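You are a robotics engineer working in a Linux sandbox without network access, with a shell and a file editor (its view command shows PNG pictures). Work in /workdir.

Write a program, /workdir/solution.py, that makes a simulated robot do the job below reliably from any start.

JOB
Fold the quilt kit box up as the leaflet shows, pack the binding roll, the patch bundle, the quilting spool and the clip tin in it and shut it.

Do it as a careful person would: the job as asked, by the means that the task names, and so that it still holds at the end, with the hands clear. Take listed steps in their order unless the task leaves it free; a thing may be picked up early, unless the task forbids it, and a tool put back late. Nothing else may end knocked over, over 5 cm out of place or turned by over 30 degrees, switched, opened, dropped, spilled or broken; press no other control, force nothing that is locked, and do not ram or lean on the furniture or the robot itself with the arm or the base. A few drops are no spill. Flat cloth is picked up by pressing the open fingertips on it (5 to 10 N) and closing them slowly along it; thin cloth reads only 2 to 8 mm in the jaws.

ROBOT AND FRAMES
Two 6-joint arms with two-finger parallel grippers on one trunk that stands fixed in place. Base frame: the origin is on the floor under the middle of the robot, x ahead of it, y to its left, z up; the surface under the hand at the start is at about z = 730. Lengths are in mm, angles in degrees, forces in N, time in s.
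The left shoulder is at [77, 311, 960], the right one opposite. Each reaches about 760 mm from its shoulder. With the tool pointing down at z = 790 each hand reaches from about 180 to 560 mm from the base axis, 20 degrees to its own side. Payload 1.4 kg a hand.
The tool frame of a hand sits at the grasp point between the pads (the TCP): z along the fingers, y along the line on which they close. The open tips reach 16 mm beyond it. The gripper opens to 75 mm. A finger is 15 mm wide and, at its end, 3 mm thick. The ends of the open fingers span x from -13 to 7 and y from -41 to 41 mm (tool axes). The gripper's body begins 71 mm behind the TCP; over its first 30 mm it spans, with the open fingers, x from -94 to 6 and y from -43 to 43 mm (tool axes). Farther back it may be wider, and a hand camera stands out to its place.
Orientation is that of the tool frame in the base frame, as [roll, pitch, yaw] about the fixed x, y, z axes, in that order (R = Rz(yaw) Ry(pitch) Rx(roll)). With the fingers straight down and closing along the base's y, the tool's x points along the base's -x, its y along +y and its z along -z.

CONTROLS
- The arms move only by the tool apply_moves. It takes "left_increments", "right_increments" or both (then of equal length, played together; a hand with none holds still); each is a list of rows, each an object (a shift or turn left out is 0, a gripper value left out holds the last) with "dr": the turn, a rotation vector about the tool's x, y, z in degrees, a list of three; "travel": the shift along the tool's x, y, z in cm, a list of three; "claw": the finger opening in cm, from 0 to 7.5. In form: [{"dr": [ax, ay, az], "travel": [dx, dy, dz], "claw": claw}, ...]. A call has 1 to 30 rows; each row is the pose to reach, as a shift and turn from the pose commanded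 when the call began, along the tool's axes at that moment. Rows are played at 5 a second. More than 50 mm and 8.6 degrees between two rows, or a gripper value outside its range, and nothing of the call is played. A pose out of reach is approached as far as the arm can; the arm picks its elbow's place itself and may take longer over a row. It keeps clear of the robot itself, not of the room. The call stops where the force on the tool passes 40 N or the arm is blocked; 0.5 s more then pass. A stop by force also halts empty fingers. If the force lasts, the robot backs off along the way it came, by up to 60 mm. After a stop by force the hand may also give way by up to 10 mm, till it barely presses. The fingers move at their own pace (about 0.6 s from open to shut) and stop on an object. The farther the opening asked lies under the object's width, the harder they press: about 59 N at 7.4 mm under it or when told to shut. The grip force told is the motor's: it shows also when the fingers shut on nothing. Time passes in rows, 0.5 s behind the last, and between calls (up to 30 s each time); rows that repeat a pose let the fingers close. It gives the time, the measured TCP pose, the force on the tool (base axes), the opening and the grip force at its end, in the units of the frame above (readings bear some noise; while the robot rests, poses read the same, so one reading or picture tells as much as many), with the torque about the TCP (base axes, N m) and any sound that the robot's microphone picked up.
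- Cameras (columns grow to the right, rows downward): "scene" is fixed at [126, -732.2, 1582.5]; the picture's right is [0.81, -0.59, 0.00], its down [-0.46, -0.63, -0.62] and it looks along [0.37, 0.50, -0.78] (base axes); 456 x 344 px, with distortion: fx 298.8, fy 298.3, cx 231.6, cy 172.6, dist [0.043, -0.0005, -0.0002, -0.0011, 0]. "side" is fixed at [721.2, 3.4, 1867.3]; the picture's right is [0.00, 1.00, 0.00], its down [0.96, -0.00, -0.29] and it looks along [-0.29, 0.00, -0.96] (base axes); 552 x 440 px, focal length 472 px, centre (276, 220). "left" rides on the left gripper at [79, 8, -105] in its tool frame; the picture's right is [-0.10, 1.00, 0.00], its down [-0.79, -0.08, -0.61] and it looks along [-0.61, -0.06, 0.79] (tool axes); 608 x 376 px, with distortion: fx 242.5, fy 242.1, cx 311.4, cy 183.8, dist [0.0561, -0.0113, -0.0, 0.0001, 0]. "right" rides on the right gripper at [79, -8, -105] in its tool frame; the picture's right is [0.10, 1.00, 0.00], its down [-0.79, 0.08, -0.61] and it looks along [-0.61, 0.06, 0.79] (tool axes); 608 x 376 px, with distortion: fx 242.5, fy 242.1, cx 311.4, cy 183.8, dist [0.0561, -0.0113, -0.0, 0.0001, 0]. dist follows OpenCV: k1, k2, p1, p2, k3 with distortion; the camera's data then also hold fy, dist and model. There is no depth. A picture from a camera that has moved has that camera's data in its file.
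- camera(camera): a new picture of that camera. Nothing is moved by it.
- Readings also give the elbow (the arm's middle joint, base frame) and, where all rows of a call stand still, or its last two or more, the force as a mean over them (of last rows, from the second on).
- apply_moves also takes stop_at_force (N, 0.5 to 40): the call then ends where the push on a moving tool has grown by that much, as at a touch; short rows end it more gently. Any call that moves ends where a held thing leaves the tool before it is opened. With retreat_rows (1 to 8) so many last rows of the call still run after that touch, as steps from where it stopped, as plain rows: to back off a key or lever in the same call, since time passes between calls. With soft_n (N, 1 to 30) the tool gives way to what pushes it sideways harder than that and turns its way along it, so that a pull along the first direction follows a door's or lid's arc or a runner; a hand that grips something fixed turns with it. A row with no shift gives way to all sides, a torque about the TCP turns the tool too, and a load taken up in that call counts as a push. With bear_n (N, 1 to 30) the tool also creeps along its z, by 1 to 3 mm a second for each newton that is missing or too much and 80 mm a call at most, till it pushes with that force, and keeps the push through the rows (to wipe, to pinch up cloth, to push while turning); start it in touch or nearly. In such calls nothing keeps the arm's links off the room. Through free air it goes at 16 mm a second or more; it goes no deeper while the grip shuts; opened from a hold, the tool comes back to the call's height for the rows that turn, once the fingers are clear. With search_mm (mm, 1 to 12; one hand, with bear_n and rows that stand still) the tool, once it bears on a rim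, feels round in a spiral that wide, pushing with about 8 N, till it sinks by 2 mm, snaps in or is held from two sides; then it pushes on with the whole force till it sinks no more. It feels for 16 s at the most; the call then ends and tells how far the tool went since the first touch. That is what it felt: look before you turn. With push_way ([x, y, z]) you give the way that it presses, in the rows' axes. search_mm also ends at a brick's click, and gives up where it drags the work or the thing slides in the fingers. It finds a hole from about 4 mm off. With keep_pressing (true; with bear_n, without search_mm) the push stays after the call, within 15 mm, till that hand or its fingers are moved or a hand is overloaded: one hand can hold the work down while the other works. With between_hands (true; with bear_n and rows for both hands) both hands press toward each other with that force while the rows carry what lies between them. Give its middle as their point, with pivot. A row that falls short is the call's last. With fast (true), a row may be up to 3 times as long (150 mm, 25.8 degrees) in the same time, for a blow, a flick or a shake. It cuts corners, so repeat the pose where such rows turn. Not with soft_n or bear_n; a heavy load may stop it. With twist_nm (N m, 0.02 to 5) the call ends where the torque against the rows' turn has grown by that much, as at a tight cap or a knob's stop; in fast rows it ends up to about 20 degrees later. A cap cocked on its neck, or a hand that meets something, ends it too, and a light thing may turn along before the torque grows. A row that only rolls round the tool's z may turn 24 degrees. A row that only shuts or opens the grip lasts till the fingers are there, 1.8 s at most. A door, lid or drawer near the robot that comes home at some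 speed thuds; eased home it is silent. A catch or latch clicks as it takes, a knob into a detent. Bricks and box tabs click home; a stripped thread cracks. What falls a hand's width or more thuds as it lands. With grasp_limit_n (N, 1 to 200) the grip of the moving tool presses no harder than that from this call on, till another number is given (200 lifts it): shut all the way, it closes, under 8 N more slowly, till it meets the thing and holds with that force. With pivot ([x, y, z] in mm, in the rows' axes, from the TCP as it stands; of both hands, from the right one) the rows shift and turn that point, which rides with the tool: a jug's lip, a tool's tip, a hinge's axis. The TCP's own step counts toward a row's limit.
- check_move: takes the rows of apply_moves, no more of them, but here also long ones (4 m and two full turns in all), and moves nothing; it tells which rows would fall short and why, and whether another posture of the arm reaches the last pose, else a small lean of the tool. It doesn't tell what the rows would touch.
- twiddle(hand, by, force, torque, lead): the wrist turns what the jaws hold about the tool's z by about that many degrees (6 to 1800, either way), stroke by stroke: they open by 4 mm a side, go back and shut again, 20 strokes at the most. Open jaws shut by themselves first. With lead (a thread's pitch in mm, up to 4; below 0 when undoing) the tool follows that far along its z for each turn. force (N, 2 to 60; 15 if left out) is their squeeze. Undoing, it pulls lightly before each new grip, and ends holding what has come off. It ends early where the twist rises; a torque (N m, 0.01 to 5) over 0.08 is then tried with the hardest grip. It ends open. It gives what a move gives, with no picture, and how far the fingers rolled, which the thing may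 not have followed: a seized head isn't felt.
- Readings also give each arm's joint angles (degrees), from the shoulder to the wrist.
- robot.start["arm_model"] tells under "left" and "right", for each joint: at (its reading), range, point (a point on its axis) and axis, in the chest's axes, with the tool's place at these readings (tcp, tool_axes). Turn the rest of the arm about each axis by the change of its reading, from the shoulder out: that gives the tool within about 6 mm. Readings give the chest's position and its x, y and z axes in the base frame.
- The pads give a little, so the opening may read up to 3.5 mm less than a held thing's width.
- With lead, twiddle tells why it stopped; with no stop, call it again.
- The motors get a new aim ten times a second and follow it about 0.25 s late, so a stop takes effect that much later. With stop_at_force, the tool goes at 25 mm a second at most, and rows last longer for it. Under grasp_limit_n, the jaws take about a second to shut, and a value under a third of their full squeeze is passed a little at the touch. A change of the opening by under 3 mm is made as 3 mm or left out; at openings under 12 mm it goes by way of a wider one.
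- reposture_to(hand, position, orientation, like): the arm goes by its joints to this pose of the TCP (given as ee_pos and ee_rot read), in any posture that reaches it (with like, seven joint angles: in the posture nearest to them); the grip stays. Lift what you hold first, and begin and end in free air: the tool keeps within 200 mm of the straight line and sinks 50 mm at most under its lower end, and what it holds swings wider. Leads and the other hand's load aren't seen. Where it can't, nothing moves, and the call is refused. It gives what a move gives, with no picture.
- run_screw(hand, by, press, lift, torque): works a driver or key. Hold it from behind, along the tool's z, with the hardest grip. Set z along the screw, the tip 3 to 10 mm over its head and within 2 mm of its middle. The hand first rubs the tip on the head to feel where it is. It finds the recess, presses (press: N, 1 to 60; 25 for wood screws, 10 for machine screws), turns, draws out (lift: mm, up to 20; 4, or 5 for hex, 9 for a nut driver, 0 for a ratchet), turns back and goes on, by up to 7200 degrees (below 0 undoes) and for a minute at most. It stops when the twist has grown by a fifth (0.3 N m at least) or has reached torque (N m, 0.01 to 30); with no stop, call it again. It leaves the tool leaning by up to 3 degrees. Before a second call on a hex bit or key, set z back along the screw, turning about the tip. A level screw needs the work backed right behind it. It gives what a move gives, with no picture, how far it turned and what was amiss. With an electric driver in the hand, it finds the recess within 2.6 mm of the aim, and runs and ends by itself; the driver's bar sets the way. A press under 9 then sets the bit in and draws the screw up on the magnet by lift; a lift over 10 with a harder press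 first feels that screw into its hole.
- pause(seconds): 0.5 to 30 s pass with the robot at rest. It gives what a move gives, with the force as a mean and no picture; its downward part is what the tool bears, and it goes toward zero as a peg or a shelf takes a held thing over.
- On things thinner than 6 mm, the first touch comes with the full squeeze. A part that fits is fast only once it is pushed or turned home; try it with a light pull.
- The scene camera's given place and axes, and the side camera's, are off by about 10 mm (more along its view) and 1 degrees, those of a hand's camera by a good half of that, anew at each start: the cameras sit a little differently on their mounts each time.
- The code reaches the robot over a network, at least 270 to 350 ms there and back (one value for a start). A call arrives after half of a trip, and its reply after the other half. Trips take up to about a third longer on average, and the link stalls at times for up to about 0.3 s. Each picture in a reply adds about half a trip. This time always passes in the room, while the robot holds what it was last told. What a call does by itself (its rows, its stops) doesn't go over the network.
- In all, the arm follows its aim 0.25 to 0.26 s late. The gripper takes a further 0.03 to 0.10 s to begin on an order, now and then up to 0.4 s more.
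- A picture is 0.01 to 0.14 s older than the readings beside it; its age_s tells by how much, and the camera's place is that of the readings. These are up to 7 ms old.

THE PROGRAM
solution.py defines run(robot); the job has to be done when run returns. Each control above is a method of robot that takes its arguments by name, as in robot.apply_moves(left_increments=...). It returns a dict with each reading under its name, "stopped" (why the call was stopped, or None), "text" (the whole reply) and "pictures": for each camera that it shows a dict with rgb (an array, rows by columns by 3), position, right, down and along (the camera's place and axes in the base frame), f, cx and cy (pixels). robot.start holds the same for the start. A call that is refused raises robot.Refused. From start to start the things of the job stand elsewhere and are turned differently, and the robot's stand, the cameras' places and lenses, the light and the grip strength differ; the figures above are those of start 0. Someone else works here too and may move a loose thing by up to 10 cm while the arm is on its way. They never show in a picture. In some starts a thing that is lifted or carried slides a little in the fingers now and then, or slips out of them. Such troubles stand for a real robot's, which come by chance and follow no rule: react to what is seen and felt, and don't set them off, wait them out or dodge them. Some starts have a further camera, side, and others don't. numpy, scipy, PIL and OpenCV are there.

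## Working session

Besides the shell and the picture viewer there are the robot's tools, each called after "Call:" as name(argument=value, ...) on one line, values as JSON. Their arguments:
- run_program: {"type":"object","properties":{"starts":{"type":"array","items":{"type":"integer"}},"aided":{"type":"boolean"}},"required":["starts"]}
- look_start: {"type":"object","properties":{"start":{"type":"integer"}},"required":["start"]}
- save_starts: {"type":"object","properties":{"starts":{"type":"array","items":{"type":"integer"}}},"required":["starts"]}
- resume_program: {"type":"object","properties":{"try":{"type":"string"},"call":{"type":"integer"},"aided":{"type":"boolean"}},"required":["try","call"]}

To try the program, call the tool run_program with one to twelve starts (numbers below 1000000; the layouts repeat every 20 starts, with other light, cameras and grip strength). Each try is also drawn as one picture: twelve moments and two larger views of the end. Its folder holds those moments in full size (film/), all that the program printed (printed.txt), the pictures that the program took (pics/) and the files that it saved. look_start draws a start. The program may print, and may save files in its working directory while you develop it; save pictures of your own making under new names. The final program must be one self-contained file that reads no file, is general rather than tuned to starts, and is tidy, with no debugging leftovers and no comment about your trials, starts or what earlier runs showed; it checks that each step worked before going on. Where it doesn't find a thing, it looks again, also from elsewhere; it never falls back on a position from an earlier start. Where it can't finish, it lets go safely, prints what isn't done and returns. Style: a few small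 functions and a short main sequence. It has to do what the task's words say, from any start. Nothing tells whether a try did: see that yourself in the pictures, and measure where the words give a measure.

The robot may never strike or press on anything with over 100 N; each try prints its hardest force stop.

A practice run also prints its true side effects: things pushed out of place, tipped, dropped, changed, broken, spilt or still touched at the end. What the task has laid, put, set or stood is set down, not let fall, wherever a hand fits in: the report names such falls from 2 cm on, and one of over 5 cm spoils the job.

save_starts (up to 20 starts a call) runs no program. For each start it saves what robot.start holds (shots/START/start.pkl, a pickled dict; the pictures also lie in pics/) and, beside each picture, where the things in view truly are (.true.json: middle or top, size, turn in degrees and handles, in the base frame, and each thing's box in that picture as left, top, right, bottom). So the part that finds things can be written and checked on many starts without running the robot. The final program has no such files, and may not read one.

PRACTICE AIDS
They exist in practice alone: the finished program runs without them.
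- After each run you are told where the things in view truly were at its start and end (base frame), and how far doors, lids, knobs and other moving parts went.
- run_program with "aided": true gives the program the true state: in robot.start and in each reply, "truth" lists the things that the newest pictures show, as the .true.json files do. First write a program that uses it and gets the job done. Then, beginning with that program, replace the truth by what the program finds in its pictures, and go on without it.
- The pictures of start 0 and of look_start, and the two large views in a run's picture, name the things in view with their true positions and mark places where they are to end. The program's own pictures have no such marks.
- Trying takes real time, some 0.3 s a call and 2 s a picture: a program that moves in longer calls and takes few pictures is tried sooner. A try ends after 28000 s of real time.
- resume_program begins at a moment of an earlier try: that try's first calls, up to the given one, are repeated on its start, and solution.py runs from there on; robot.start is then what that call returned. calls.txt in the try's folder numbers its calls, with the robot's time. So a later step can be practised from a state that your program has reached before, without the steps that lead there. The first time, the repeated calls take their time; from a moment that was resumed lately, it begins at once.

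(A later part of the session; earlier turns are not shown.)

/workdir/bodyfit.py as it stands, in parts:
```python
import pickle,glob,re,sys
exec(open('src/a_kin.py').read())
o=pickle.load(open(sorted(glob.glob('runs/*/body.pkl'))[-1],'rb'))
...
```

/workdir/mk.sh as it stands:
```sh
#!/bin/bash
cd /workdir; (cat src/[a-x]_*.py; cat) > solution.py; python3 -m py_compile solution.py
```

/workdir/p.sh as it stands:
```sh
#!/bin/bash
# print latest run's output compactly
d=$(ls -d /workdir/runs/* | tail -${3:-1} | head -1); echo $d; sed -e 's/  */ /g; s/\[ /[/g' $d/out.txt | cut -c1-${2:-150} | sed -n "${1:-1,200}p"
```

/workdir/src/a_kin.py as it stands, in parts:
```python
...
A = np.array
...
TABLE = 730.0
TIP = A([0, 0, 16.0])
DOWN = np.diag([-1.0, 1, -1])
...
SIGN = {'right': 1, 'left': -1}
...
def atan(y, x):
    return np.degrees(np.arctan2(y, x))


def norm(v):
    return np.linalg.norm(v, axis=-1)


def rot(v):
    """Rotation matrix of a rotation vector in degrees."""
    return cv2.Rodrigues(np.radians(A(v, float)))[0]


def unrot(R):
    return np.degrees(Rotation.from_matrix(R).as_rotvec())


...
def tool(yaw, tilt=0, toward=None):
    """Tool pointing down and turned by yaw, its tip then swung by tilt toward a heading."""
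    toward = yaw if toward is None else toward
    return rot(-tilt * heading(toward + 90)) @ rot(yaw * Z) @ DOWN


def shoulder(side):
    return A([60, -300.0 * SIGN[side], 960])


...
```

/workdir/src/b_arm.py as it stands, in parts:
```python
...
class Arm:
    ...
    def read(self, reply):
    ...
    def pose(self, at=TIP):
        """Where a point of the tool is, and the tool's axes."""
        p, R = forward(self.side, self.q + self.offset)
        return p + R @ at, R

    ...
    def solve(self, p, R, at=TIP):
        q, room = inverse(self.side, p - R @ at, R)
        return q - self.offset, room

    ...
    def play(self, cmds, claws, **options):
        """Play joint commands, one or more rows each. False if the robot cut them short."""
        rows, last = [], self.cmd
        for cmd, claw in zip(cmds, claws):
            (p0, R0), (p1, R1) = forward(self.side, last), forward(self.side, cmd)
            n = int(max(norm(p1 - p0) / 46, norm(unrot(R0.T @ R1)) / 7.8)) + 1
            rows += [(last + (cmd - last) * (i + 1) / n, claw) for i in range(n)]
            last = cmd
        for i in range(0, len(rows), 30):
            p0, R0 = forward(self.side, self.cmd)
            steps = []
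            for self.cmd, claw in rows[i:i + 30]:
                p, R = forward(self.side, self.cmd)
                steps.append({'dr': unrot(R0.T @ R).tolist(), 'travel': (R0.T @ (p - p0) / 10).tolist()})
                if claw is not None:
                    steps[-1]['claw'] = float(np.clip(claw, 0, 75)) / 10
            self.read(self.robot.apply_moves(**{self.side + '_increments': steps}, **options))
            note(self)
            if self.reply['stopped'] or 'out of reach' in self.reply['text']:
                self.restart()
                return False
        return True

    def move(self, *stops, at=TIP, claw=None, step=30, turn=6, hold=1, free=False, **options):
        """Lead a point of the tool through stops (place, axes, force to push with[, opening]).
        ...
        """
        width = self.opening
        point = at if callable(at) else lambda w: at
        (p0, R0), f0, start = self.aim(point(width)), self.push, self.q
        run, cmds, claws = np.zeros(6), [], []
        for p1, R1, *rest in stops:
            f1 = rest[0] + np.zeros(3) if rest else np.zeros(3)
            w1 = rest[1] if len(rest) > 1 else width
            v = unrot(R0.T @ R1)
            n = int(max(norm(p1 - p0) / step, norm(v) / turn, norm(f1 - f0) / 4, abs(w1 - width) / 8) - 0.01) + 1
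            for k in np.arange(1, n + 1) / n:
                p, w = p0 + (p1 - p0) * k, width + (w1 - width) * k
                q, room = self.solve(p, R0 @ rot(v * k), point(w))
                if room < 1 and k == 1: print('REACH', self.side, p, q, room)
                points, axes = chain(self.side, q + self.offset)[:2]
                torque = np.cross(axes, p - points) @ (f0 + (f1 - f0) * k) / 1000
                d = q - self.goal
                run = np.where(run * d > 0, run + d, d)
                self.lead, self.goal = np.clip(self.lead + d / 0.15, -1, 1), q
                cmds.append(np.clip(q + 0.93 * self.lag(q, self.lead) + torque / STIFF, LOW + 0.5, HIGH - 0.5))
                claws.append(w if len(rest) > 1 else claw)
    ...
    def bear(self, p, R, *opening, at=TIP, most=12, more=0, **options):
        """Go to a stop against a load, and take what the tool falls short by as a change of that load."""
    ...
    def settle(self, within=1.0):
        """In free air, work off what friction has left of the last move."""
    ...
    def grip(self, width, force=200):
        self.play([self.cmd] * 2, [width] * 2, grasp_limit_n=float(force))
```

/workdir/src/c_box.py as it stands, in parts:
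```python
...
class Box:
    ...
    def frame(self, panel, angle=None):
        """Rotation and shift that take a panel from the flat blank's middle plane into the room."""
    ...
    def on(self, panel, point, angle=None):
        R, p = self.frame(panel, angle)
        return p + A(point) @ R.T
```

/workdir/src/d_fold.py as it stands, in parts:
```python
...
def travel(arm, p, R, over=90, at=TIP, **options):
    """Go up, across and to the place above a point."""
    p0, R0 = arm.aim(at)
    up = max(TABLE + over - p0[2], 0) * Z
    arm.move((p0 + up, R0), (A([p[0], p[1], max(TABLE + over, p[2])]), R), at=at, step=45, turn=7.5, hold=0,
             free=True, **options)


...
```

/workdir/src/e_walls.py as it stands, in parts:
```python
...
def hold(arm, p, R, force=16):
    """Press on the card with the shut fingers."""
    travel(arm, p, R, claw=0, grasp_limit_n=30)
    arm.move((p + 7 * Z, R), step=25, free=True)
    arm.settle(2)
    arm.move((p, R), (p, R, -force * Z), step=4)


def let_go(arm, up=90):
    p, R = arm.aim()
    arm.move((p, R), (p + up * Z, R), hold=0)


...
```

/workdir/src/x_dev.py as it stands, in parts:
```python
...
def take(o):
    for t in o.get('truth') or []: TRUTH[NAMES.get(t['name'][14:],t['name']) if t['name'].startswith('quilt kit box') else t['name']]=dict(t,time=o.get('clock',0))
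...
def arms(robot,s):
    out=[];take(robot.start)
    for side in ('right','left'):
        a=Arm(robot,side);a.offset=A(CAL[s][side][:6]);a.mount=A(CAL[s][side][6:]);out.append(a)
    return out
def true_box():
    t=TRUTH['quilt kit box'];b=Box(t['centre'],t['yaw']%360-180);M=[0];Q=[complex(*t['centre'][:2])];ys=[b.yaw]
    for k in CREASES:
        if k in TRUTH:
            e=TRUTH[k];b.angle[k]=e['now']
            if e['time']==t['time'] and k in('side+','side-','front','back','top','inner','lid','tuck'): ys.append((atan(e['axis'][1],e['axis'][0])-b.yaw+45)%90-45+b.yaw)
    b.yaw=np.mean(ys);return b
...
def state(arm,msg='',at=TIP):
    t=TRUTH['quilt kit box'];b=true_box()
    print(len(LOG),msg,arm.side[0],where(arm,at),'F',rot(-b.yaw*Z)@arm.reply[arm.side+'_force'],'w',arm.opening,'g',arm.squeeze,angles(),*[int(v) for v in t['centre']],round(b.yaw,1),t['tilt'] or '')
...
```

```bash
cd /workdir && ./p.sh 1,60 220; ls $(ls -d runs/* | tail -1)/pics | grep png
```

```text
/workdir/runs/035_start16
0 s r [2.5 -42.2 93.9] F [0.7 -0.3 0.7] w 0.0 g 0.1 inner=28 side-=65 front ear-=65 back ear-=82 side+=68 front ear+=63 back ear+=63 381 -173 732 0.0 
3 hold r [-10.7 -31.3 1. ] F [1. -0.5 18.4] w 0.0 g 0.1 381 -173 731 0.0 
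8 start l [-16.2 204.4 5.2] F [-0.8 -0.4 -4.7] w 0.0 g 11.3 381 -173 731 -0.5 
9 (165, 8, 48, 0) [-0.1 -1. -0.5] l [-14.8 167.9 8. ] F [-5.7 4.2 4.2] w 0.0 g 11.0 top=2 inner=32 381 -173 731 -0.5 
10 (128, 10, 48, 0) [-0.1 -3.6 -0.8] l [-16.1 138.9 3.6] F [-6.4 8.3 3.8] w 0.0 g 11.0 front=7 top=7 inner=45 381 -173 731 -0.5 
11 (113, 27, 48, 0) [-0.6 -7.6 0.2] l [-15.9 137.5 6.4] F [0.4 11.2 -4.2] w 0.0 g 10.7 381 -173 731 -0.5 
12 (98, 38, 48, 0) [-0.5 -8.8 0.6] l [-15.2 120.6 30.7] F [0.2 7. -2.9] w 0.0 g 11.4 front=42 top=3 inner=29 380 -188 731 0.5 
13 (88, 42, 48, 0) [-0.2 -6.3 1.1] l [-16.7 92.8 46.8] F [-3.2 5.8 -0.6] w 0.0 g 10.6 front=79 side-=62 front ear-=84 side+=64 front ear+=84 380 -188 731 0.5 
14 (88, 42, 48, 0) [0. -3.8 1.7] l [-16.4 92.9 46.9] F [-2.4 3.3 -0.7] w 0.0 g 11.4 380 -188 731 0.5 
15 (88, 43, 48, 20) [-0. -2.5 1.9] l [-13.3 97.7 46.1] F [-1.9 2. -5.3] w 19.5 g 0.1 front=86 front ear-=89 front ear+=88 380 -188 731 0.5 
16 (88, 43, 46, 44) [-0.1 -1.5 1.1] l [-10. 94.4 53.4] F [0.1 1.6 -5.4] w 44.1 g 0.1 inner=34 front ear-=90 front ear+=90 380 -188 731 0.5 
17 (88, 42, 33, 47) [-0.2 -0.9 -0.7] l [-8.6 91.1 57.8] F [-7.3 6.2 2.5] w 47.2 g 0.0 front=90 top=5 inner=40 front ear-=96 front ear+=96 380 -188 731 0.5 
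18 (88, 40, 20, 47) [-0.3 0.3 -2.6] l [-8.7 85.8 57.1] F [-7.1 8.3 3.9] w 47.2 g 0.6 front=93 top=8 inner=49 side-=64 front ear-=106 side+=66 front ear+=105 380 -188 731 0.5 
19 (88, 30, 14, 43) [-0.3 2.1 -5.1] l [-8.6 78.4 52.7] F [-7.5 6.7 7.6] w 43.7 g 2.0 front=97 inner=54 side-=67 front ear-=115 side+=69 front ear+=113 380 -188 731 0.5 
20 (88, 22, 8, 36) [-0.1 3.7 -9.3] l [-9.4 76.8 52.9] F [-5.9 6.6 11.1] w 35.9 g 2.4 top=10 side-=68 front ear-=118 front ear+=117 380 -188 731 0.5 
21 (88, 14, 3, 26) [-0. 4. -11.3] l [-9.1 74.2 52.4] F [-6.3 5.1 19.2] w 26.1 g 2.7 front=99 top=12 inner=57 front ear-=121 front ear+=121 380 -188 731 0.5 
22 (88, 9, 0, 16) [0.1 3.5 -11.5] l [-8.4 73.5 52.1] F [-4.5 4.7 21.9] w 16.4 g 3.3 top=14 front ear-=125 front ear+=125 380 -188 731 0.5 
23 clamp l [-7.8 68.2 52.5] F [-2.9 1.8 22.6] w 0.0 g 42.0 380 -188 731 0.5 
255_scene.png
257_scene.png
259_scene.png
261_scene.png
266_scene.png
267_side.png
```

```bash
cd /workdir && d=runs/035_start16/pics && python3 - <<'E'
import cv2,numpy as np
d='/workdir/runs/035_start16/pics/'
import glob
fs=sorted(glob.glob(d+'*.png'))
ims=[]
for f in fs:
    im=cv2.imread(f)
    if 'scene' in f: im=cv2.resize(im[90:260,160:340],None,fx=2.2,fy=2.2,interpolation=cv2.INTER_CUBIC)
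    else: im=cv2.resize(im[90:260,130:310],None,fx=2.2,fy=2.2,interpolation=cv2.INTER_CUBIC)
    ims.append(im)
cv2.imwrite('/workdir/m.png',np.vstack([np.hstack(ims[:3]),np.hstack(ims[3:6])]))
E
```

```text
(no output)
```

View /workdir/m.png

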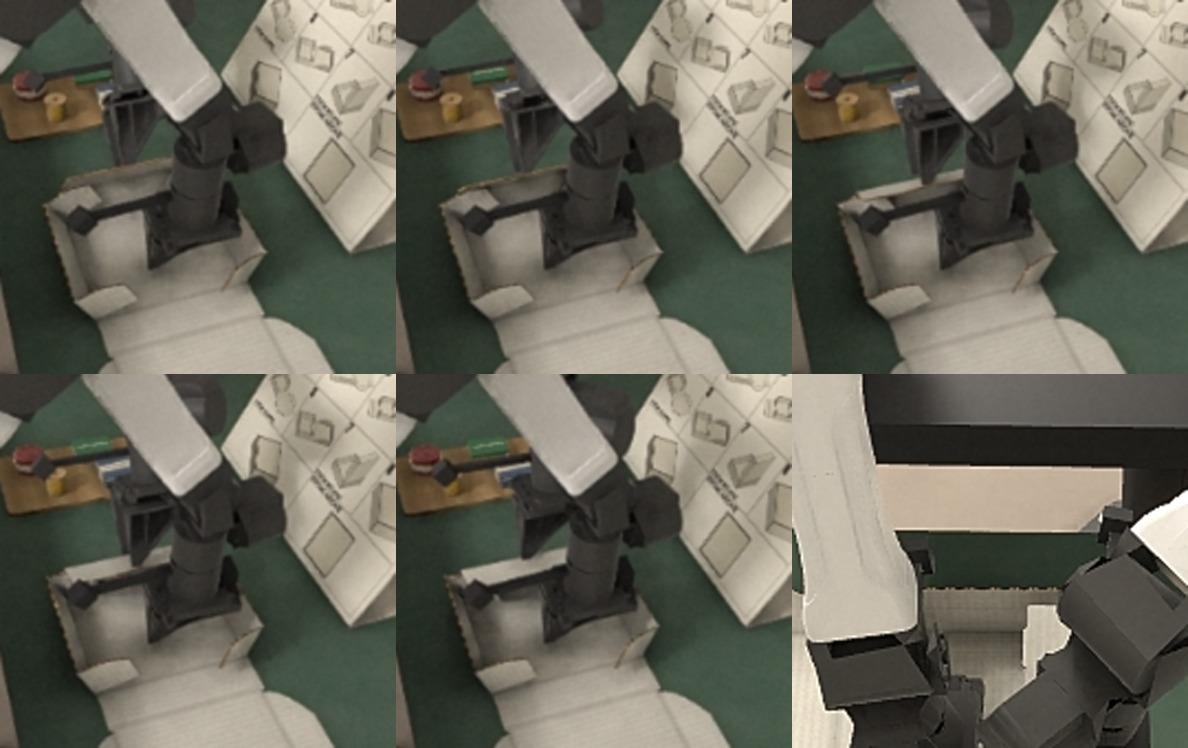

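```bash
cd /workdir
cat > /tmp/m.txt <<'E'
def shot(arm,*cams):
    for c in cams: take(arm.robot.camera(camera=c))
def main(robot):
    R,L=arms(robot,16)
    b=true_box();state(R,'s')
    p=b(-10,-30,3);hold(R,p,tool(0,12,90),20);state(R,'hold')
    b=true_box();at=lambda w:TIP-w/2*Y
    T=lambda t:tool(b.yaw,t,b.yaw-90)
    travel(L,b(-15,205,13),T(40),70,claw=0,grasp_limit_n=200);L.move((b(-15,205,13),T(40)),free=True);L.settle();state(L,'start')
    last=0
    for a1,a2,a3,t,w,f in [(0,0,30,40,0,0),(10,5,40,40,0,2),(30,5,42,35,0,2),(50,5,42,28,0,2),(70,5,42,20,0,2.3),(88,6,45,10,0,2.5),(90,15,55,3,0,4),(90,20,58,0,60,4),(90,35,62,0,60,4.5),(90,52,65,0,56,4.5),(90,65,70,0,40,4.5),(90,78,76,0,28,4.5),(90,86,84,0,18,4.5)]:
        an=dict(front=a1,top=a2,inner=a3)
        p=b.on('inner',[-15,176,-3],an);n=b.frame('inner',an)[0][:,2]
        if a1==0: p[2]=TABLE+14
        for k in range(3):
            L.bear(p,T(t),w,at=at,step=12,more=(f*n-last)*(k==0))
            if norm(L.pose(at(L.opening))[0]-p)<4: break
        last=f*n
        state(L,f'{a1,a2,a3} k{k} {rot(-b.yaw*Z)@(p-b.centre)} {L.push}',at(L.opening))
        if a2 in(20,52,78): shot(L,'scene')
    L.grip(0);state(L,'clamp',at(L.opening));shot(L,'scene','side')
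    L.grip(30);let_go(L);state(L,'end');shot(L,'right')
E
./mk.sh < /tmp/m.txt
```

```text
(no output)
```

Call:
resume_program(try="033_start16", call=194, aided=true)

```text
start 16: the program ran to its end; ended at 422 s after 52 calls; force stops 0; side effects: kit box is still touched; picture: runs/036_start16/film.png
truly, at the start (base frame, mm): quilt kit box middle [431.0, -170.0, 731.0], turned 176.0 degrees; binding roll middle [299.0, 189.0, 753.0], turned -90.0 degrees; quilt kit box inside top [431.0, -172.0, 733.0], turned 176.0 degrees; patch bundle middle [423.0, 125.0, 749.0], turned -86.0 degrees; quilting spool middle [326.0, 117.0, 755.0], turned -90.0 degrees; clip tin middle [401.0, 195.0, 747.0], turned -93.0 degrees; quilt kit box right front ear middle [321.0, -52.0, 731.0], turned to -0.0 degrees (shut 90.0, open 0.0); quilt kit box right side middle [313.0, -161.0, 731.0], turned to 0.0 degrees (shut 90.0, open 0.0); parts board middle [361.0, 157.0, 734.0], turned -90.0 degrees; quilt kit box front wall middle [439.0, -61.0, 731.0], turned to -0.0 degrees (shut 90.0, open 0.0); quilt kit box right back ear middle [305.0, -270.0, 731.0], turned to 0.0 degrees (shut 90.0, open 0.0); quilt kit box wall top middle [441.0, -33.0, 731.0], turned to -0.0 degrees (shut 90.0, open 0.0); quilt kit box inner wall middle [444.0, -5.0, 731.0], turned to -0.0 degrees (shut 90.0, open 0.0); quilt kit box back wall middle [423.0, -279.0, 731.0], turned to -0.0 degrees (shut 90.0, open 0.0); quilt kit box right lid wing middle [307.0, -378.0, 731.0], turned to 0.0 degrees (shut 90.0, open 0.0); quilt kit box left front ear middle [558.0, -69.0, 731.0], turned to -0.0 degrees (shut 90.0, open 0.0)
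truly, at the end (base frame, mm): quilt kit box middle [381.0, -173.0, 731.0], turned 180.0 degrees; binding roll middle [299.0, 189.0, 753.0], turned -90.0 degrees; quilt kit box inside top [381.0, -175.0, 733.0], turned 180.0 degrees; patch bundle middle [423.0, 125.0, 749.0], turned -86.0 degrees; quilting spool middle [326.0, 117.0, 755.0], turned -90.0 degrees; clip tin middle [401.0, 195.0, 747.0], turned -93.0 degrees; quilt kit box back wall middle [380.0, -283.0, 731.0], turned to 0.0 degrees (shut 90.0, open 0.0); quilt kit box right back ear middle [301.0, -258.0, 766.0], turned to 81.5 degrees (shut 90.0, open 0.0); quilt kit box right side middle [276.0, -173.0, 754.0], turned to 64.6 degrees (shut 90.0, open 0.0); quilt kit box left back ear middle [460.0, -267.0, 764.0], turned to 63.0 degrees (shut 90.0, open 0.0); quilt kit box left side middle [484.0, -174.0, 755.0], turned to 67.8 degrees (shut 90.0, open 0.0); quilt kit box right front ear middle [301.0, -80.0, 766.0], turned to 65.4 degrees (shut 90.0, open 0.0); quilt kit box left front ear middle [460.0, -80.0, 765.0], turned to 62.9 degrees (shut 90.0, open 0.0); quilt kit box front wall middle [381.0, -64.0, 734.0], turned to 6.8 degrees (shut 90.0, open 0.0); quilt kit box wall top middle [382.0, -36.0, 738.0], turned to -0.3 degrees (shut 90.0, open 0.0); quilt kit box inner wall middle [382.0, -13.0, 752.0], turned to 28.2 degrees (shut 90.0, open 0.0)
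truly, parts that move: quilt kit box right front ear turns from 90 (shut) to 0 (open) degrees: -0 at the start, -0 to 65.4 on the way, 65.4 at the end; quilt kit box right side turns from 90 (shut) to 0 (open) degrees: 0 at the start, 0 to 64.6 on the way, 64.6 at the end; quilt kit box front wall turns from 90 (shut) to 0 (open) degrees: -0 at the start, -0 to 25.5 on the way, 6.8 at the end; quilt kit box right back ear turns from 90 (shut) to 0 (open) degrees: 0 at the start, 0 to 81.5 on the way, 81.5 at the end; quilt kit box wall top turns from 90 (shut) to 0 (open) degrees: -0 at the start, -0.3 to 8.7 on the way, -0.3 at the end; quilt kit box inner wall turns from 90 (shut) to 0 (open) degrees: -0 at the start, -0 to 50.4 on the way, 28.2 at the end; quilt kit box back wall turns from 90 (shut) to 0 (open) degrees: -0 at the start, -0 to -0 on the way, 0 at the end; quilt kit box right lid wing turns from 90 (shut) to 0 (open) degrees: 0 at the start, 0 to 0 on the way, 0 at the end
```

```bash
cd /workdir && ./p.sh 1,60 220
```

```text
/workdir/runs/036_start16
0 s r [2.5 -42.2 93.9] F [0.7 -0.3 0.7] w 0.0 g 0.1 inner=28 side-=65 front ear-=65 back ear-=82 side+=68 front ear+=63 back ear+=63 381 -173 732 0.0 
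3 hold r [-10.8 -32.7 0.6] F [3.3 -0.7 22.1] w 0.0 g 0.1 381 -173 731 0.0 
8 start l [-18.8 205.1 12. ] F [-0.8 0.8 -4.7] w 0.0 g 11.2 381 -173 731 -0.5 
11 (0, 0, 30) k2 [-15. 172.8 14. ] [-0.4 -7.8 -3.8] l [-14.3 182.1 12.4] F [-4.9 12.7 6.8] w 0.0 g 11.0 inner=24 381 -173 731 -0.5 
14 (10, 5, 40) k2 [-15. 162.5 38.9] [-0.9 -0.7 2.7] l [-16.5 155.1 38.4] F [1.1 0.2 -6. ] w 0.0 g 11.4 front=11 top=8 inner=46 381 -173 731 -0.5 
15 (30, 5, 42) k0 [-15. 143.8 63.9] [-0.6 -1.3 1.8] l [-18.8 144.8 63.6] F [0.7 3.4 -6.5] w 0.0 g 10.3 front=26 381 -173 731 -0.5 
18 (50, 5, 42) k2 [-15. 118.9 80.5] [-0.2 0.1 -1.1] l [-15.3 115.8 83.6] F [-6.1 3.9 1.6] w 0.0 g 11.1 front=7 top=-0 inner=28 381 -173 731 -0.5 
21 (70, 5, 42) k2 [-15. 89.8 87.6] [-0.3 -0.6 -0.5] l [-15.2 92.1 85.4] F [-7.4 6.3 -0.3] w 0.0 g 11.5 381 -173 731 -0.5 
22 (88, 6, 45) k0 [-15. 61. 83.4] [-0.3 -0. -0.7] l [-15.8 60.9 80.5] F [-7.4 8. -0.2] w 0.0 g 11.4 381 -173 731 -0.5 
REACH left [366. -122.5 802.8] [49.1 79.5 12.1 86.7 86.6 48.9] -11.453679913169594
REACH left [366. -122.5 802.8] [49.1 79.5 12.1 86.7 86.6 48.9] -11.453679913169594
REACH left [366. -122.5 802.8] [49.1 79.5 12.1 86.7 86.6 48.9] -11.453679913169594
25 (90, 15, 55) k2 [-15. 50.5 72.8] [0.6 -1.8 -1.1] l [-14.7 53. 75.1] F [-1.4 1.9 2.2] w 0.0 g 10.8 381 -173 731 -0.5 
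REACH left [366. -124.8 798. ] [47.8 79.8 12.1 88.8 88.5 47.5] -0.05570626119640565
REACH left [366. -124.8 798. ] [47.8 79.8 12.1 88.8 88.5 47.5] -0.05570626119640565
REACH left [366. -124.8 798. ] [47.8 79.8 12.1 88.8 88.5 47.5] -0.05570626119640565
28 (90, 20, 58) k2 [-15. 48.2 68. ] [-0.4 2.1 4.4] l [-12. 43.6 61.4] F [0.7 -2.3 -1.7] w 60.1 g 0.0 381 -173 731 -0.5 
REACH left [366. -127.8 785.7] [48. 81.2 12.1 87.4 88.5 47.8] -0.19853302718604482
REACH left [366. -127.8 785.7] [48. 81.2 12.1 87.4 88.5 47.8] -0.19853302718604482
REACH left [366. -127.8 785.7] [48. 81.2 12.1 87.4 88.5 47.8] -0.19853302718604482
31 (90, 35, 62) k2 [-15. 45.2 55.7] [-1.8 3. 2.1] l [-8.4 41.9 68. ] F [-3. 1.9 1.4] w 60.1 g 0.1 381 -173 731 -0.5 
34 (90, 52, 65) k2 [-15. 46.3 42.4] [-0.1 0.5 0.9] l [-16.5 51.5 39.6] F [3.5 -3.4 -3.1] w 56.9 g 0.0 381 -173 731 -0.5 
REACH left [366. -121.8 761.6] [48.3 82.7 14.5 83.5 88.5 48. ] 0.10522578499558222
REACH left [366. -121.8 761.6] [48.3 82.7 14.5 83.5 88.5 48. ] 0.10522578499558222
REACH left [366. -121.8 761.6] [48.3 82.7 14.5 83.5 88.5 48. ] 0.10522578499558222
37 (90, 65, 70) k2 [-15. 51.2 31.6] [-0.2 -0.4 -0.4] l [-11.7 50.9 37.6] F [-1.7 2.7 1.7] w 39.8 g 0.0 381 -173 731 -0.5 
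39 (90, 78, 76) k1 [-15. 59.6 22.7] [-0.4 -0.1 1.5] l [-14.5 61.6 20.7] F [0.8 0.3 -3.6] w 28.1 g 0.1 381 -173 731 -0.5 
41 (90, 86, 84) k1 [-15. 68.5 17.9] [-0.6 -0.1 1.5] l [-14. 68.9 19.8] F [9.9 -10.8 -2.3] w 17.9 g 0.1 381 -173 731 -0.5 
42 clamp l [-14. 77.7 19.7] F [3.7 -4.5 -2.7] w 0.0 g 45.2 381 -173 731 -0.5 
REACH left [366. -95.5 837.9] [47.8 75.5 12.1 93. 88.5 47.6] -9.34137908050377
44 end l [-0.1 64.5 110.4] F [4.6 -4.5 -1.3] w 30.0 g 0.0 381 -173 731 -0.5 
```

```bash
cd /workdir
sed -n 1,3p vis0.py; sed -n 14,80p vis0.py; python3 - <<'E'
import pickle
s=pickle.load(open('/workdir/shots/16/start.pkl','rb'))
for k,v in s['pictures'].items(): print(k,{a:(b if a!='rgb' else b.shape) for a,b in v.items()})
E
python3 - <<'E'
import cv2,numpy as np,glob
ims=[cv2.resize(cv2.imread(glob.glob(f'/workdir/shots/{s}/**/*scene.png',recursive=True)[0]),(256,193),interpolation=cv2.INTER_AREA) for s in range(20)]
cv2.imwrite('/workdir/m.png',np.vstack([np.hstack(ims[i*5:i*5+5]) for i in range(4)]))
E
```

```text
from kin import *
from scipy.optimize import least_squares
from scipy.ndimage import map_coordinates
    return np.c_[P,np.full(len(P),1.3)],np.c_[N,np.zeros(len(N))],A(I)
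def campose(c): return A(c['position'],float),Rot.from_matrix(np.c_[c['right'],c['down'],c['along']]).as_matrix()
def pix(c,X):
    x=X[...,:2]/np.maximum(X[...,2:],1);k=c.get('dist',[0]*5);r=(x*x).sum(-1,keepdims=True);r=np.minimum(r,4)
    x=x*(1+k[0]*r+k[1]*r*r)+np.concatenate([2*k[2]*x[...,:1]*x[...,1:]+k[3]*(r+2*x[...,:1]**2),2*k[3]*x[...,:1]*x[...,1:]+k[2]*(r+2*x[...,1:]**2)],-1)
    return x*[c['f'],c.get('fy',c['f'])]+[c['cx'],c['cy']]-PIX0
PIX0=0.5
def edges(c,uv,n,reach):
    im=c['rgb'].astype('f4');s=np.arange(-reach-4,reach+4.1,.5)
    G=uv[:,None]+n[:,None]*s[None,:,None]
    V=cv2.remap(im,G[...,0].astype('f4'),G[...,1].astype('f4'),cv2.INTER_LINEAR,borderValue=0)
    r=V[...,0];g=(r[:,6:-10]-r[:,10:-6]);inn=V[:,:-16];out=V[:,16:]
    ok=(out[...,1]*inn[...,0]>1.2*out[...,0]*inn[...,1])&(inn[...,0]>1.7*out[...,0])&(inn[...,1]<1.12*inn[...,0])
    sc=g*ok*(1-.4*np.abs(s[8:-8])/reach);k=sc.argmax(1);i=np.arange(len(k))
    good=(sc[i,k]>8)&(k>0)&(k<g.shape[1]-1)
    W=np.stack([g[i,np.clip(k+j,0,g.shape[1]-1)] for j in range(-3,4)],1).clip(0)**2
    d=s[8:-8][k]+(W@np.arange(-3,4)*.5)/(W.sum(1)+1e-6)
    return d,good
def fitcam(c,p,R,P,N):
    for reach in (40,25,12,6,3,3):
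        uv=pix(c,(P-p)@R);T=np.cross(N,[0,0,1.]);t=pix(c,(P+T-p)@R)-uv;n=np.c_[t[:,1],-t[:,0]];n/=np.linalg.norm(n,axis=1)[:,None]+1e-9
        n*=np.sign(((pix(c,(P+N-p)@R)-uv)*n).sum(1))[:,None]
        d,g=edges(c,uv,n,reach);g&=((P-p)@R)[:,2]>40
        if g.sum()<20: return None
        tg=(uv+n*d[:,None])[g]
        f=lambda x:((pix(c,(P[g]-p-x[:3])@(rv(x[3:])@R))-tg)*n[g]).sum(1)
        r=least_squares(lambda x:np.r_[f(x),x*[.05,.05,.05,.2,.2,.2]],np.zeros(6),loss='soft_l1',f_scale=reach/8)
        res=f(r.x);p=p+r.x[:3];R=rv(r.x[3:])@R
    return p,R,res,g,tg,n[g]
def boxpose(truth):
    T={t['name']:t for t in truth};b=T['quilt kit box'];c=A(b['centre']);c[2]=730
    M=[];Q=[]
    for k,v in {'right front ear':(-118.6,110),'left front ear':(118.6,110),'right back ear':(-118.4,-108.8),'left back ear':(118.4,-108.8),'inner wall':(0,165.6),'front wall':(0,109.3),'back wall':(0,-109.3),'right side':(-118.7,0),'left side':(118.7,0),'lid':(0,-213.3),'right lid wing':(-108.3,-216.8)}.items():
        t=T.get('quilt kit box '+k)
        if t and abs(t['now'])<2 and t['centre'][2]<733: M.append(complex(*v));Q.append(complex(*t['centre'][:2]))
    if len(M)<4: return c,b['yaw']%360-180
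    M=A(M+[0]);Q=A(Q+[complex(*c[:2])]);a=np.angle(((Q-Q.mean())*np.conj(M-M.mean())).sum());z=Q.mean()-M.mean()*np.exp(1j*a)
    return A([z.real,z.imag,730]),np.degrees(a)
scene {'position': array([ 182.1, -800.9, 1416.8]), 'right': array([ 0.9521, -0.3057,  0.    ]), 'down': array([-0.2075, -0.6464, -0.7342]), 'along': array([ 0.2244,  0.6991, -0.6789]), 'f': 334.7, 'cx': 231.6, 'cy': 172.6, 'fy': 334.2, 'dist': array([ 0.043 , -0.0005, -0.0002, -0.0011,  0.    ]), 'model': 'radial', 'age_s': 0.097, 'rgb': (344, 456, 3)}
right {'position': array([ 179.9,  -92.3, 1087.9]), 'right': array([-0.1119,  0.9937, -0.0012]), 'down': array([0.7867, 0.0893, 0.6108]), 'along': array([ 0.607 ,  0.0675, -0.7918]), 'f': 242.5, 'cx': 311.4, 'cy': 183.8, 'fy': 242.1, 'dist': array([ 0.0561, -0.0113, -0.    ,  0.0001,  0.    ]), 'model': 'radial', 'age_s': 0.116, 'rgb': (376, 608, 3)}
left {'position': array([ 226.9,  140.2, 1115.6]), 'right': array([ 0.1136,  0.9934, -0.0165]), 'down': array([ 0.7895, -0.0801,  0.6085]), 'along': array([ 0.6032, -0.0822, -0.7934]), 'f': 242.5, 'cx': 311.4, 'cy': 183.8, 'fy': 242.1, 'dist': array([ 0.0561, -0.0113, -0.    ,  0.0001,  0.    ]), 'model': 'radial', 'age_s': 0.103, 'rgb': (376, 608, 3)}
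side {'position': array([ 693.9,  -94.1, 1699.4]), 'right': array([0.0068, 1.    , 0.    ]), 'down': array([ 0.9314, -0.0063, -0.3638]), 'along': array([-0.3638,  0.0025, -0.9315]), 'f': 554.7, 'cx': 276.0, 'cy': 220.0, 'age_s': 0.088, 'rgb': (440, 552, 3)}
```

View /workdir/m.png

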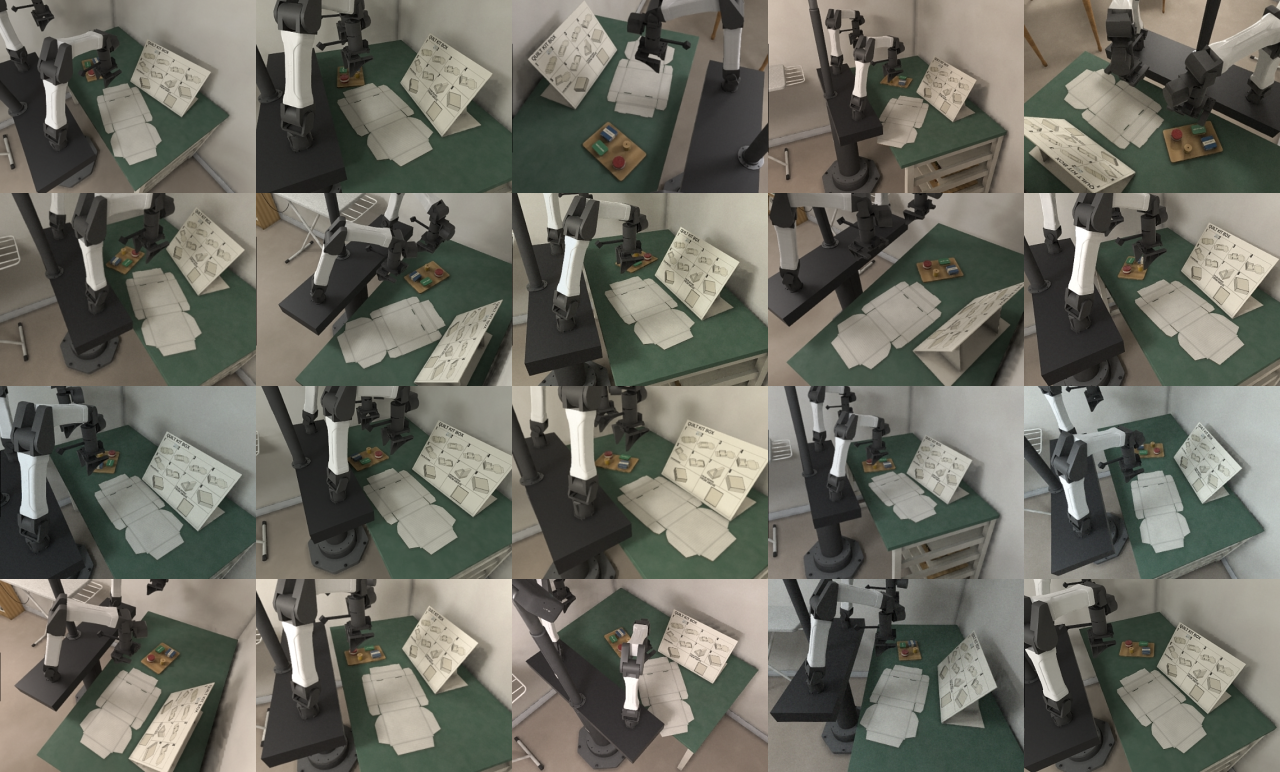

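```bash
cd /workdir && cat > /tmp/m.txt <<'E'
def body(side,p,T):
    tcp=p-T@TIP;c=[]
    for q in A([[87,8,-121,33],[-3,-26,-67,30],[-48,0,-90,61],[-13,6,-27,43]]):
        w=tcp+T@(q[:3]*[1,-SIGN[side],1]);c.append(np.hypot(max(w[0]-147,0),max(805-w[2],w[2]-849,0))-q[3])
    return min(c)
def main(robot):
    R,L=arms(robot,16);rng=np.random.default_rng(2);out=[]
    for a in (R,L): a.offset*=0
    b=true_box()
    G=A([b(x,y,0) for x in (-140,0,140) for y in (-330,-250,-170,-80,0,80,180)])
    def snap(arm,tag):
        o=robot.camera(camera=arm.side);out.append(dict(side=arm.side,q=arm.q,cmd=arm.cmd,pic=o['pictures'][arm.side],tag=tag,F=arm.reply[arm.side+'_force'],w=arm.opening,push=arm.push,box=(true_box().centre,true_box().yaw)))
    for arm,other in ((R,L),(L,R)):
        travel(other,A([260,-480.*SIGN[other.side],950]),tool(0),200);n=0
        while n<22:
            s=SIGN[arm.side];p=A([rng.uniform(230,min(b.centre[0]+70,520)),b.centre[1]+(rng.uniform(-230,170) if s>0 else rng.uniform(0,260)),rng.uniform(775,900)])
            h=atan(*(p-shoulder(arm.side))[1::-1]);T=tool(h+rng.uniform(-100,100),rng.uniform(0,48),h+rng.uniform(-75,75)+180*(rng.random()<.2))
            c=p+T@[79,0,-121];v=(G-c)@T@rot([0,-37.7,0]);seen=(v[:,2]>0)&(abs(v[:,1])<1.2*v[:,2])&(v[:,0]<.75*v[:,2])&(v[:,0]>-.3*v[:,2])
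            low=min((p+T@d)[2] for d in ([100,0,-121],[-94,43,-87],[-94,-43,-87],[-92,60,-66],[-92,-60,-66]))
            if arm.solve(p,T)[1]<8 or body(arm.side,p,T)<25 or seen.sum()<9 or low<790 or (p+T@[-94,0,-87])[0]>b.centre[0]+170: continue
            n+=1;travel(arm,p,T,130,claw=75);arm.move((p,T),hold=2,free=True);snap(arm,'free')
        for p,T in ([(b(-60,-20,3),tool(0)),(b(-80,-20,3),tool(-80)),(b(-40,-60,3),tool(0,30,90)),(b(40,0,3),tool(-70,35,20))] if arm is R else
                    [(b(-70,150,3),tool(0)),(b(-40,40,3),tool(20,35,-70)),(b(-40,170,3),tool(0,45,-90)),(b(-60,90,3),tool(10,15,-70))]):
            if arm.solve(p,T)[1]<4: continue
            travel(arm,p,T,100,claw=0,grasp_limit_n=30);arm.move((p+20*Z,T),free=True);arm.settle();snap(arm,'above')
            for f in (3,8,14,22): arm.move((p,T,-f*Z),step=4,hold=3);snap(arm,f'press')
            let_go(arm,20);snap(arm,'after')
    pickle.dump(out,open('cal.pkl','wb'))
E
./mk.sh < /tmp/m.txt
```

```text
(no output)
```

Call:
run_program(starts=[16,13], aided=true)

```text
start 16: the program crashed; ended at 84 s after 49 calls; force stops 0; side effects: none; picture: runs/037_start16/film.png
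truly, at the start (base frame, mm): quilt kit box middle [431.0, -170.0, 731.0], turned 176.0 degrees; binding roll middle [299.0, 189.0, 753.0], turned -90.0 degrees; quilt kit box inside top [431.0, -172.0, 733.0], turned 176.0 degrees; patch bundle middle [423.0, 125.0, 749.0], turned -86.0 degrees; quilting spool middle [326.0, 117.0, 755.0], turned -90.0 degrees; clip tin middle [401.0, 195.0, 747.0], turned -93.0 degrees; quilt kit box right front ear middle [321.0, -52.0, 731.0], turned to -0.0 degrees (shut 90.0, open 0.0); quilt kit box right side middle [313.0, -161.0, 731.0], turned to 0.0 degrees (shut 90.0, open 0.0); parts board middle [361.0, 157.0, 734.0], turned -90.0 degrees; quilt kit box front wall middle [439.0, -61.0, 731.0], turned to -0.0 degrees (shut 90.0, open 0.0); quilt kit box right back ear middle [305.0, -270.0, 731.0], turned to 0.0 degrees (shut 90.0, open 0.0); quilt kit box wall top middle [441.0, -33.0, 731.0], turned to -0.0 degrees (shut 90.0, open 0.0); quilt kit box inner wall middle [444.0, -5.0, 731.0], turned to -0.0 degrees (shut 90.0, open 0.0); quilt kit box back wall middle [423.0, -279.0, 731.0], turned to -0.0 degrees (shut 90.0, open 0.0); quilt kit box right lid wing middle [307.0, -378.0, 731.0], turned to 0.0 degrees (shut 90.0, open 0.0); quilt kit box left front ear middle [558.0, -69.0, 731.0], turned to -0.0 degrees (shut 90.0, open 0.0)
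truly, at the end (base frame, mm): quilt kit box middle [431.0, -170.0, 731.0], turned 176.0 degrees; binding roll middle [299.0, 189.0, 753.0], turned -90.0 degrees; quilt kit box inside top [431.0, -172.0, 733.0], turned 176.0 degrees; patch bundle middle [423.0, 125.0, 749.0], turned -86.0 degrees; quilting spool middle [326.0, 117.0, 755.0], turned -90.0 degrees; clip tin middle [401.0, 195.0, 747.0], turned -93.0 degrees; quilt kit box right lid wing middle [307.0, -378.0, 731.0], turned to 0.0 degrees (shut 90.0, open 0.0); quilt kit box lid middle [416.0, -383.0, 731.0], turned to 0.0 degrees (shut 90.0, open 0.0); quilt kit box right back ear middle [305.0, -270.0, 731.0], turned to 0.0 degrees (shut 90.0, open 0.0); quilt kit box back wall middle [423.0, -279.0, 731.0], turned to -0.0 degrees (shut 90.0, open 0.0); quilt kit box lid flap middle [408.0, -482.0, 731.0], turned to 0.0 degrees (shut 90.0, open 0.0); quilt kit box left lid wing middle [523.0, -394.0, 731.0], turned to 0.0 degrees (shut 90.0, open 0.0); quilt kit box right side middle [313.0, -161.0, 731.0], turned to 0.0 degrees (shut 90.0, open 0.0); quilt kit box left back ear middle [542.0, -287.0, 731.0], turned to 0.0 degrees (shut 90.0, open 0.0); quilt kit box left side middle [550.0, -179.0, 731.0], turned to 0.0 degrees (shut 90.0, open 0.0); quilt kit box right front ear middle [321.0, -52.0, 731.0], turned to -0.0 degrees (shut 90.0, open 0.0)
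truly, parts that move: quilt kit box right front ear turns from 90 (shut) to 0 (open) degrees: -0 at the start, -0 to -0 on the way, -0 at the end; quilt kit box right side turns from 90 (shut) to 0 (open) degrees: 0 at the start, 0 to 0 on the way, 0 at the end; quilt kit box front wall turns from 90 (shut) to 0 (open) degrees: -0 at the start, -0 to -0 on the way, -0 at the end; quilt kit box right back ear turns from 90 (shut) to 0 (open) degrees: 0 at the start, 0 to 0 on the way, 0 at the end; quilt kit box wall top turns from 90 (shut) to 0 (open) degrees: -0 at the start, -0 to -0 on the way, -0 at the end; quilt kit box inner wall turns from 90 (shut) to 0 (open) degrees: -0 at the start, -0 to -0 on the way, -0 at the end; quilt kit box back wall turns from 90 (shut) to 0 (open) degrees: -0 at the start, -0 to -0 on the way, -0 at the end; quilt kit box right lid wing turns from 90 (shut) to 0 (open) degrees: 0 at the start, 0 to 0 on the way, 0 at the end
Traceback (most recent call last):
  File "solution.py", line 447, in run
    try: main(robot)
         ~~~~^^^^^^^
  File "solution.py", line 469, in main
    n+=1;travel(arm,p,T,130,claw=75);arm.move((p,T),hold=2,free=True);snap(arm,'free')
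         ~~~~~~^^^^^^^^^^^^^^^^^^^^^
  File "solution.py", line 307, in travel
    arm.move((p0 + up, R0), (A([p[0], p[1], max(TABLE + over, p[2])]), R), at=at, step=45, turn=7.5, hold=0,
    ~~~~~~~~^^^^^^^^^^^^^^^^^^^^^^^^^^^^^^^^^^^^^^^^^^^^^^^^^^^^^^^^^^^^^^^^^^^^^^^^^^^^^^^^^^^^^^^^^^^^^^^^
  File "solution.py", line 209, in move
    done = self.play(cmds + cmds[-1:] * hold, claws + claws[-1:] * hold, **options)
  File "solution.py", line 175, in play
    self.read(self.robot.apply_moves(**{self.side + '_increments': steps}, **options))
              ~~~~~~~~~~~~~~~~~~~~~~^^^^^^^^^^^^^^^^^^^^^^^^^^^^^^^^^^^^^^^^^^^^^^^^^
Refused: row 14 steps farther than a row can; nothing moved

start 13: the program ran to its end; ended at 440 s after 261 calls; force stops 0; side effects: none; picture: runs/037_start13/film.png
truly, at the start (base frame, mm): quilt kit box middle [462.0, -176.0, 731.0], turned -170.0 degrees; binding roll middle [388.0, 179.0, 753.0], turned -98.0 degrees; quilt kit box inside top [462.0, -178.0, 733.0], turned -170.0 degrees; patch bundle middle [502.0, 98.0, 749.0], turned -94.0 degrees; quilting spool middle [405.0, 104.0, 755.0], turned -98.0 degrees; clip tin middle [490.0, 170.0, 747.0], turned -101.0 degrees; quilt kit box right front ear middle [326.0, -88.0, 731.0], turned to -0.0 degrees (shut 90.0, open 0.0); quilt kit box right side middle [345.0, -196.0, 731.0], turned to 0.0 degrees (shut 90.0, open 0.0); quilt kit box front wall middle [443.0, -68.0, 731.0], turned to -0.0 degrees (shut 90.0, open 0.0); quilt kit box wall top middle [438.0, -40.0, 731.0], turned to -0.0 degrees (shut 90.0, open 0.0); quilt kit box inner wall middle [434.0, -13.0, 731.0], turned to -0.0 degrees (shut 90.0, open 0.0); quilt kit box right back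 ear middle [363.0, -303.0, 731.0], turned to 0.0 degrees (shut 90.0, open 0.0); quilt kit box back wall middle [480.0, -284.0, 731.0], turned to -0.0 degrees (shut 90.0, open 0.0); quilt kit box left front ear middle [560.0, -48.0, 731.0], turned to -0.0 degrees (shut 90.0, open 0.0); quilt kit box left side middle [579.0, -156.0, 731.0], turned to 0.0 degrees (shut 90.0, open 0.0); parts board middle [445.0, 138.0, 734.0], turned -98.0 degrees
truly, at the end (base frame, mm): quilt kit box middle [468.0, -176.0, 732.0], turned -170.0 degrees; binding roll middle [388.0, 179.0, 753.0], turned -98.0 degrees; quilt kit box inside top [469.0, -178.0, 733.0], turned -170.0 degrees; patch bundle middle [502.0, 98.0, 749.0], turned -94.0 degrees; quilting spool middle [405.0, 104.0, 755.0], turned -98.0 degrees; clip tin middle [490.0, 170.0, 747.0], turned -101.0 degrees; quilt kit box right front ear middle [333.0, -87.0, 732.0], turned to 0.0 degrees (shut 90.0, open 0.0); quilt kit box front wall middle [450.0, -68.0, 731.0], turned to 0.0 degrees (shut 90.0, open 0.0); quilt kit box wall top middle [446.0, -40.0, 732.0], turned to 0.1 degrees (shut 90.0, open 0.0); quilt kit box inner wall middle [441.0, -13.0, 732.0], turned to 0.1 degrees (shut 90.0, open 0.0); quilt kit box right side middle [351.0, -196.0, 732.0], turned to 0.3 degrees (shut 90.0, open 0.0); quilt kit box left front ear middle [567.0, -48.0, 732.0], turned to 0.0 degrees (shut 90.0, open 0.0); quilt kit box left side middle [586.0, -157.0, 732.0], turned to 0.0 degrees (shut 90.0, open 0.0); quilt kit box right back ear middle [370.0, -303.0, 732.0], turned to 0.0 degrees (shut 90.0, open 0.0); quilt kit box back wall middle [487.0, -284.0, 732.0], turned to -0.0 degrees (shut 90.0, open 0.0); parts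 board middle [445.0, 138.0, 734.0], turned -98.0 degrees
truly, parts that move: quilt kit box right front ear turns from 90 (shut) to 0 (open) degrees: -0 at the start, -0 to -0 on the way, 0 at the end; quilt kit box right side turns from 90 (shut) to 0 (open) degrees: 0 at the start, 0 to 0.3 on the way, 0.3 at the end; quilt kit box front wall turns from 90 (shut) to 0 (open) degrees: -0 at the start, -0 to 0.1 on the way, 0 at the end; quilt kit box wall top turns from 90 (shut) to 0 (open) degrees: -0 at the start, -0.1 to 0.1 on the way, 0.1 at the end; quilt kit box inner wall turns from 90 (shut) to 0 (open) degrees: -0 at the start, -0 to 0.2 on the way, 0.1 at the end; quilt kit box right back ear turns from 90 (shut) to 0 (open) degrees: 0 at the start, 0 to 0 on the way, 0 at the end; quilt kit box back wall turns from 90 (shut) to 0 (open) degrees: -0 at the start, -0 to -0 on the way, -0 at the end; quilt kit box left front ear turns from 90 (shut) to 0 (open) degrees: -0 at the start, -0 to -0 on the way, 0 at the end
```

```bash
cd /workdir && python3 - <<'E'
s=open('src/a_kin.py').read()
s=s.replace('''def shoulder(side):''','''def between(R0, R1, k):
    """Tool axes part of the way from R0 to R1, turning so that the wrist never passes its back side."""
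    parts = []
    for R in (R0, R1):
        tilt = np.cross(-Z, R[:, 2])
        tilt *= atan(norm(tilt), -R[2, 2]) / max(norm(tilt), 1e-9)
        parts.append(np.r_[tilt, atan(*(rot(-tilt) @ R @ DOWN)[1::-1, 0])])
    v = parts[0] + (parts[1] - parts[0]) * k
    return rot(v[:3]) @ rot(v[3] * Z) @ DOWN


def shoulder(side):''')
open('src/a_kin.py','w').write(s)
s=open('src/b_arm.py').read()
s=s.replace('''            v = unrot(R0.T @ R1)
            n = int(max(norm(p1 - p0) / step, norm(v) / turn,''','''            swing = 2 * norm(unrot(R0.T @ between(R0, R1, 0.5)))
            n = int(max(norm(p1 - p0) / step, swing / turn,''')
s=s.replace("R0 @ rot(v * k)","between(R0, R1, k)")
s=s.replace("norm(unrot(R0.T @ R1)) / 7.8)) + 1","norm(unrot(R0.T @ R1)) / 7.8, abs(cmd - last).max() / 14)) + 1")
open('src/b_arm.py','w').write(s)
E
python3 - <<'E'
import pickle,cv2,numpy as np
D=pickle.load(open('/workdir/runs/037_start13/cal.pkl','rb'))
print(len(D),[ (d['side'][0],d['tag'][0]) for d in D].count(('l','p')),D[0]['pic'].keys())
ims=[D[i]['pic']['rgb'][...,::-1] for i in (3,22,26,50,60,72)]
cv2.imwrite('/workdir/m.png',np.vstack([np.hstack(ims[:2]),np.hstack(ims[2:4]),np.hstack(ims[4:])]))
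E
```

```text
92 16 dict_keys(['position', 'right', 'down', 'along', 'f', 'cx', 'cy', 'fy', 'dist', 'model', 'age_s', 'rgb'])
```

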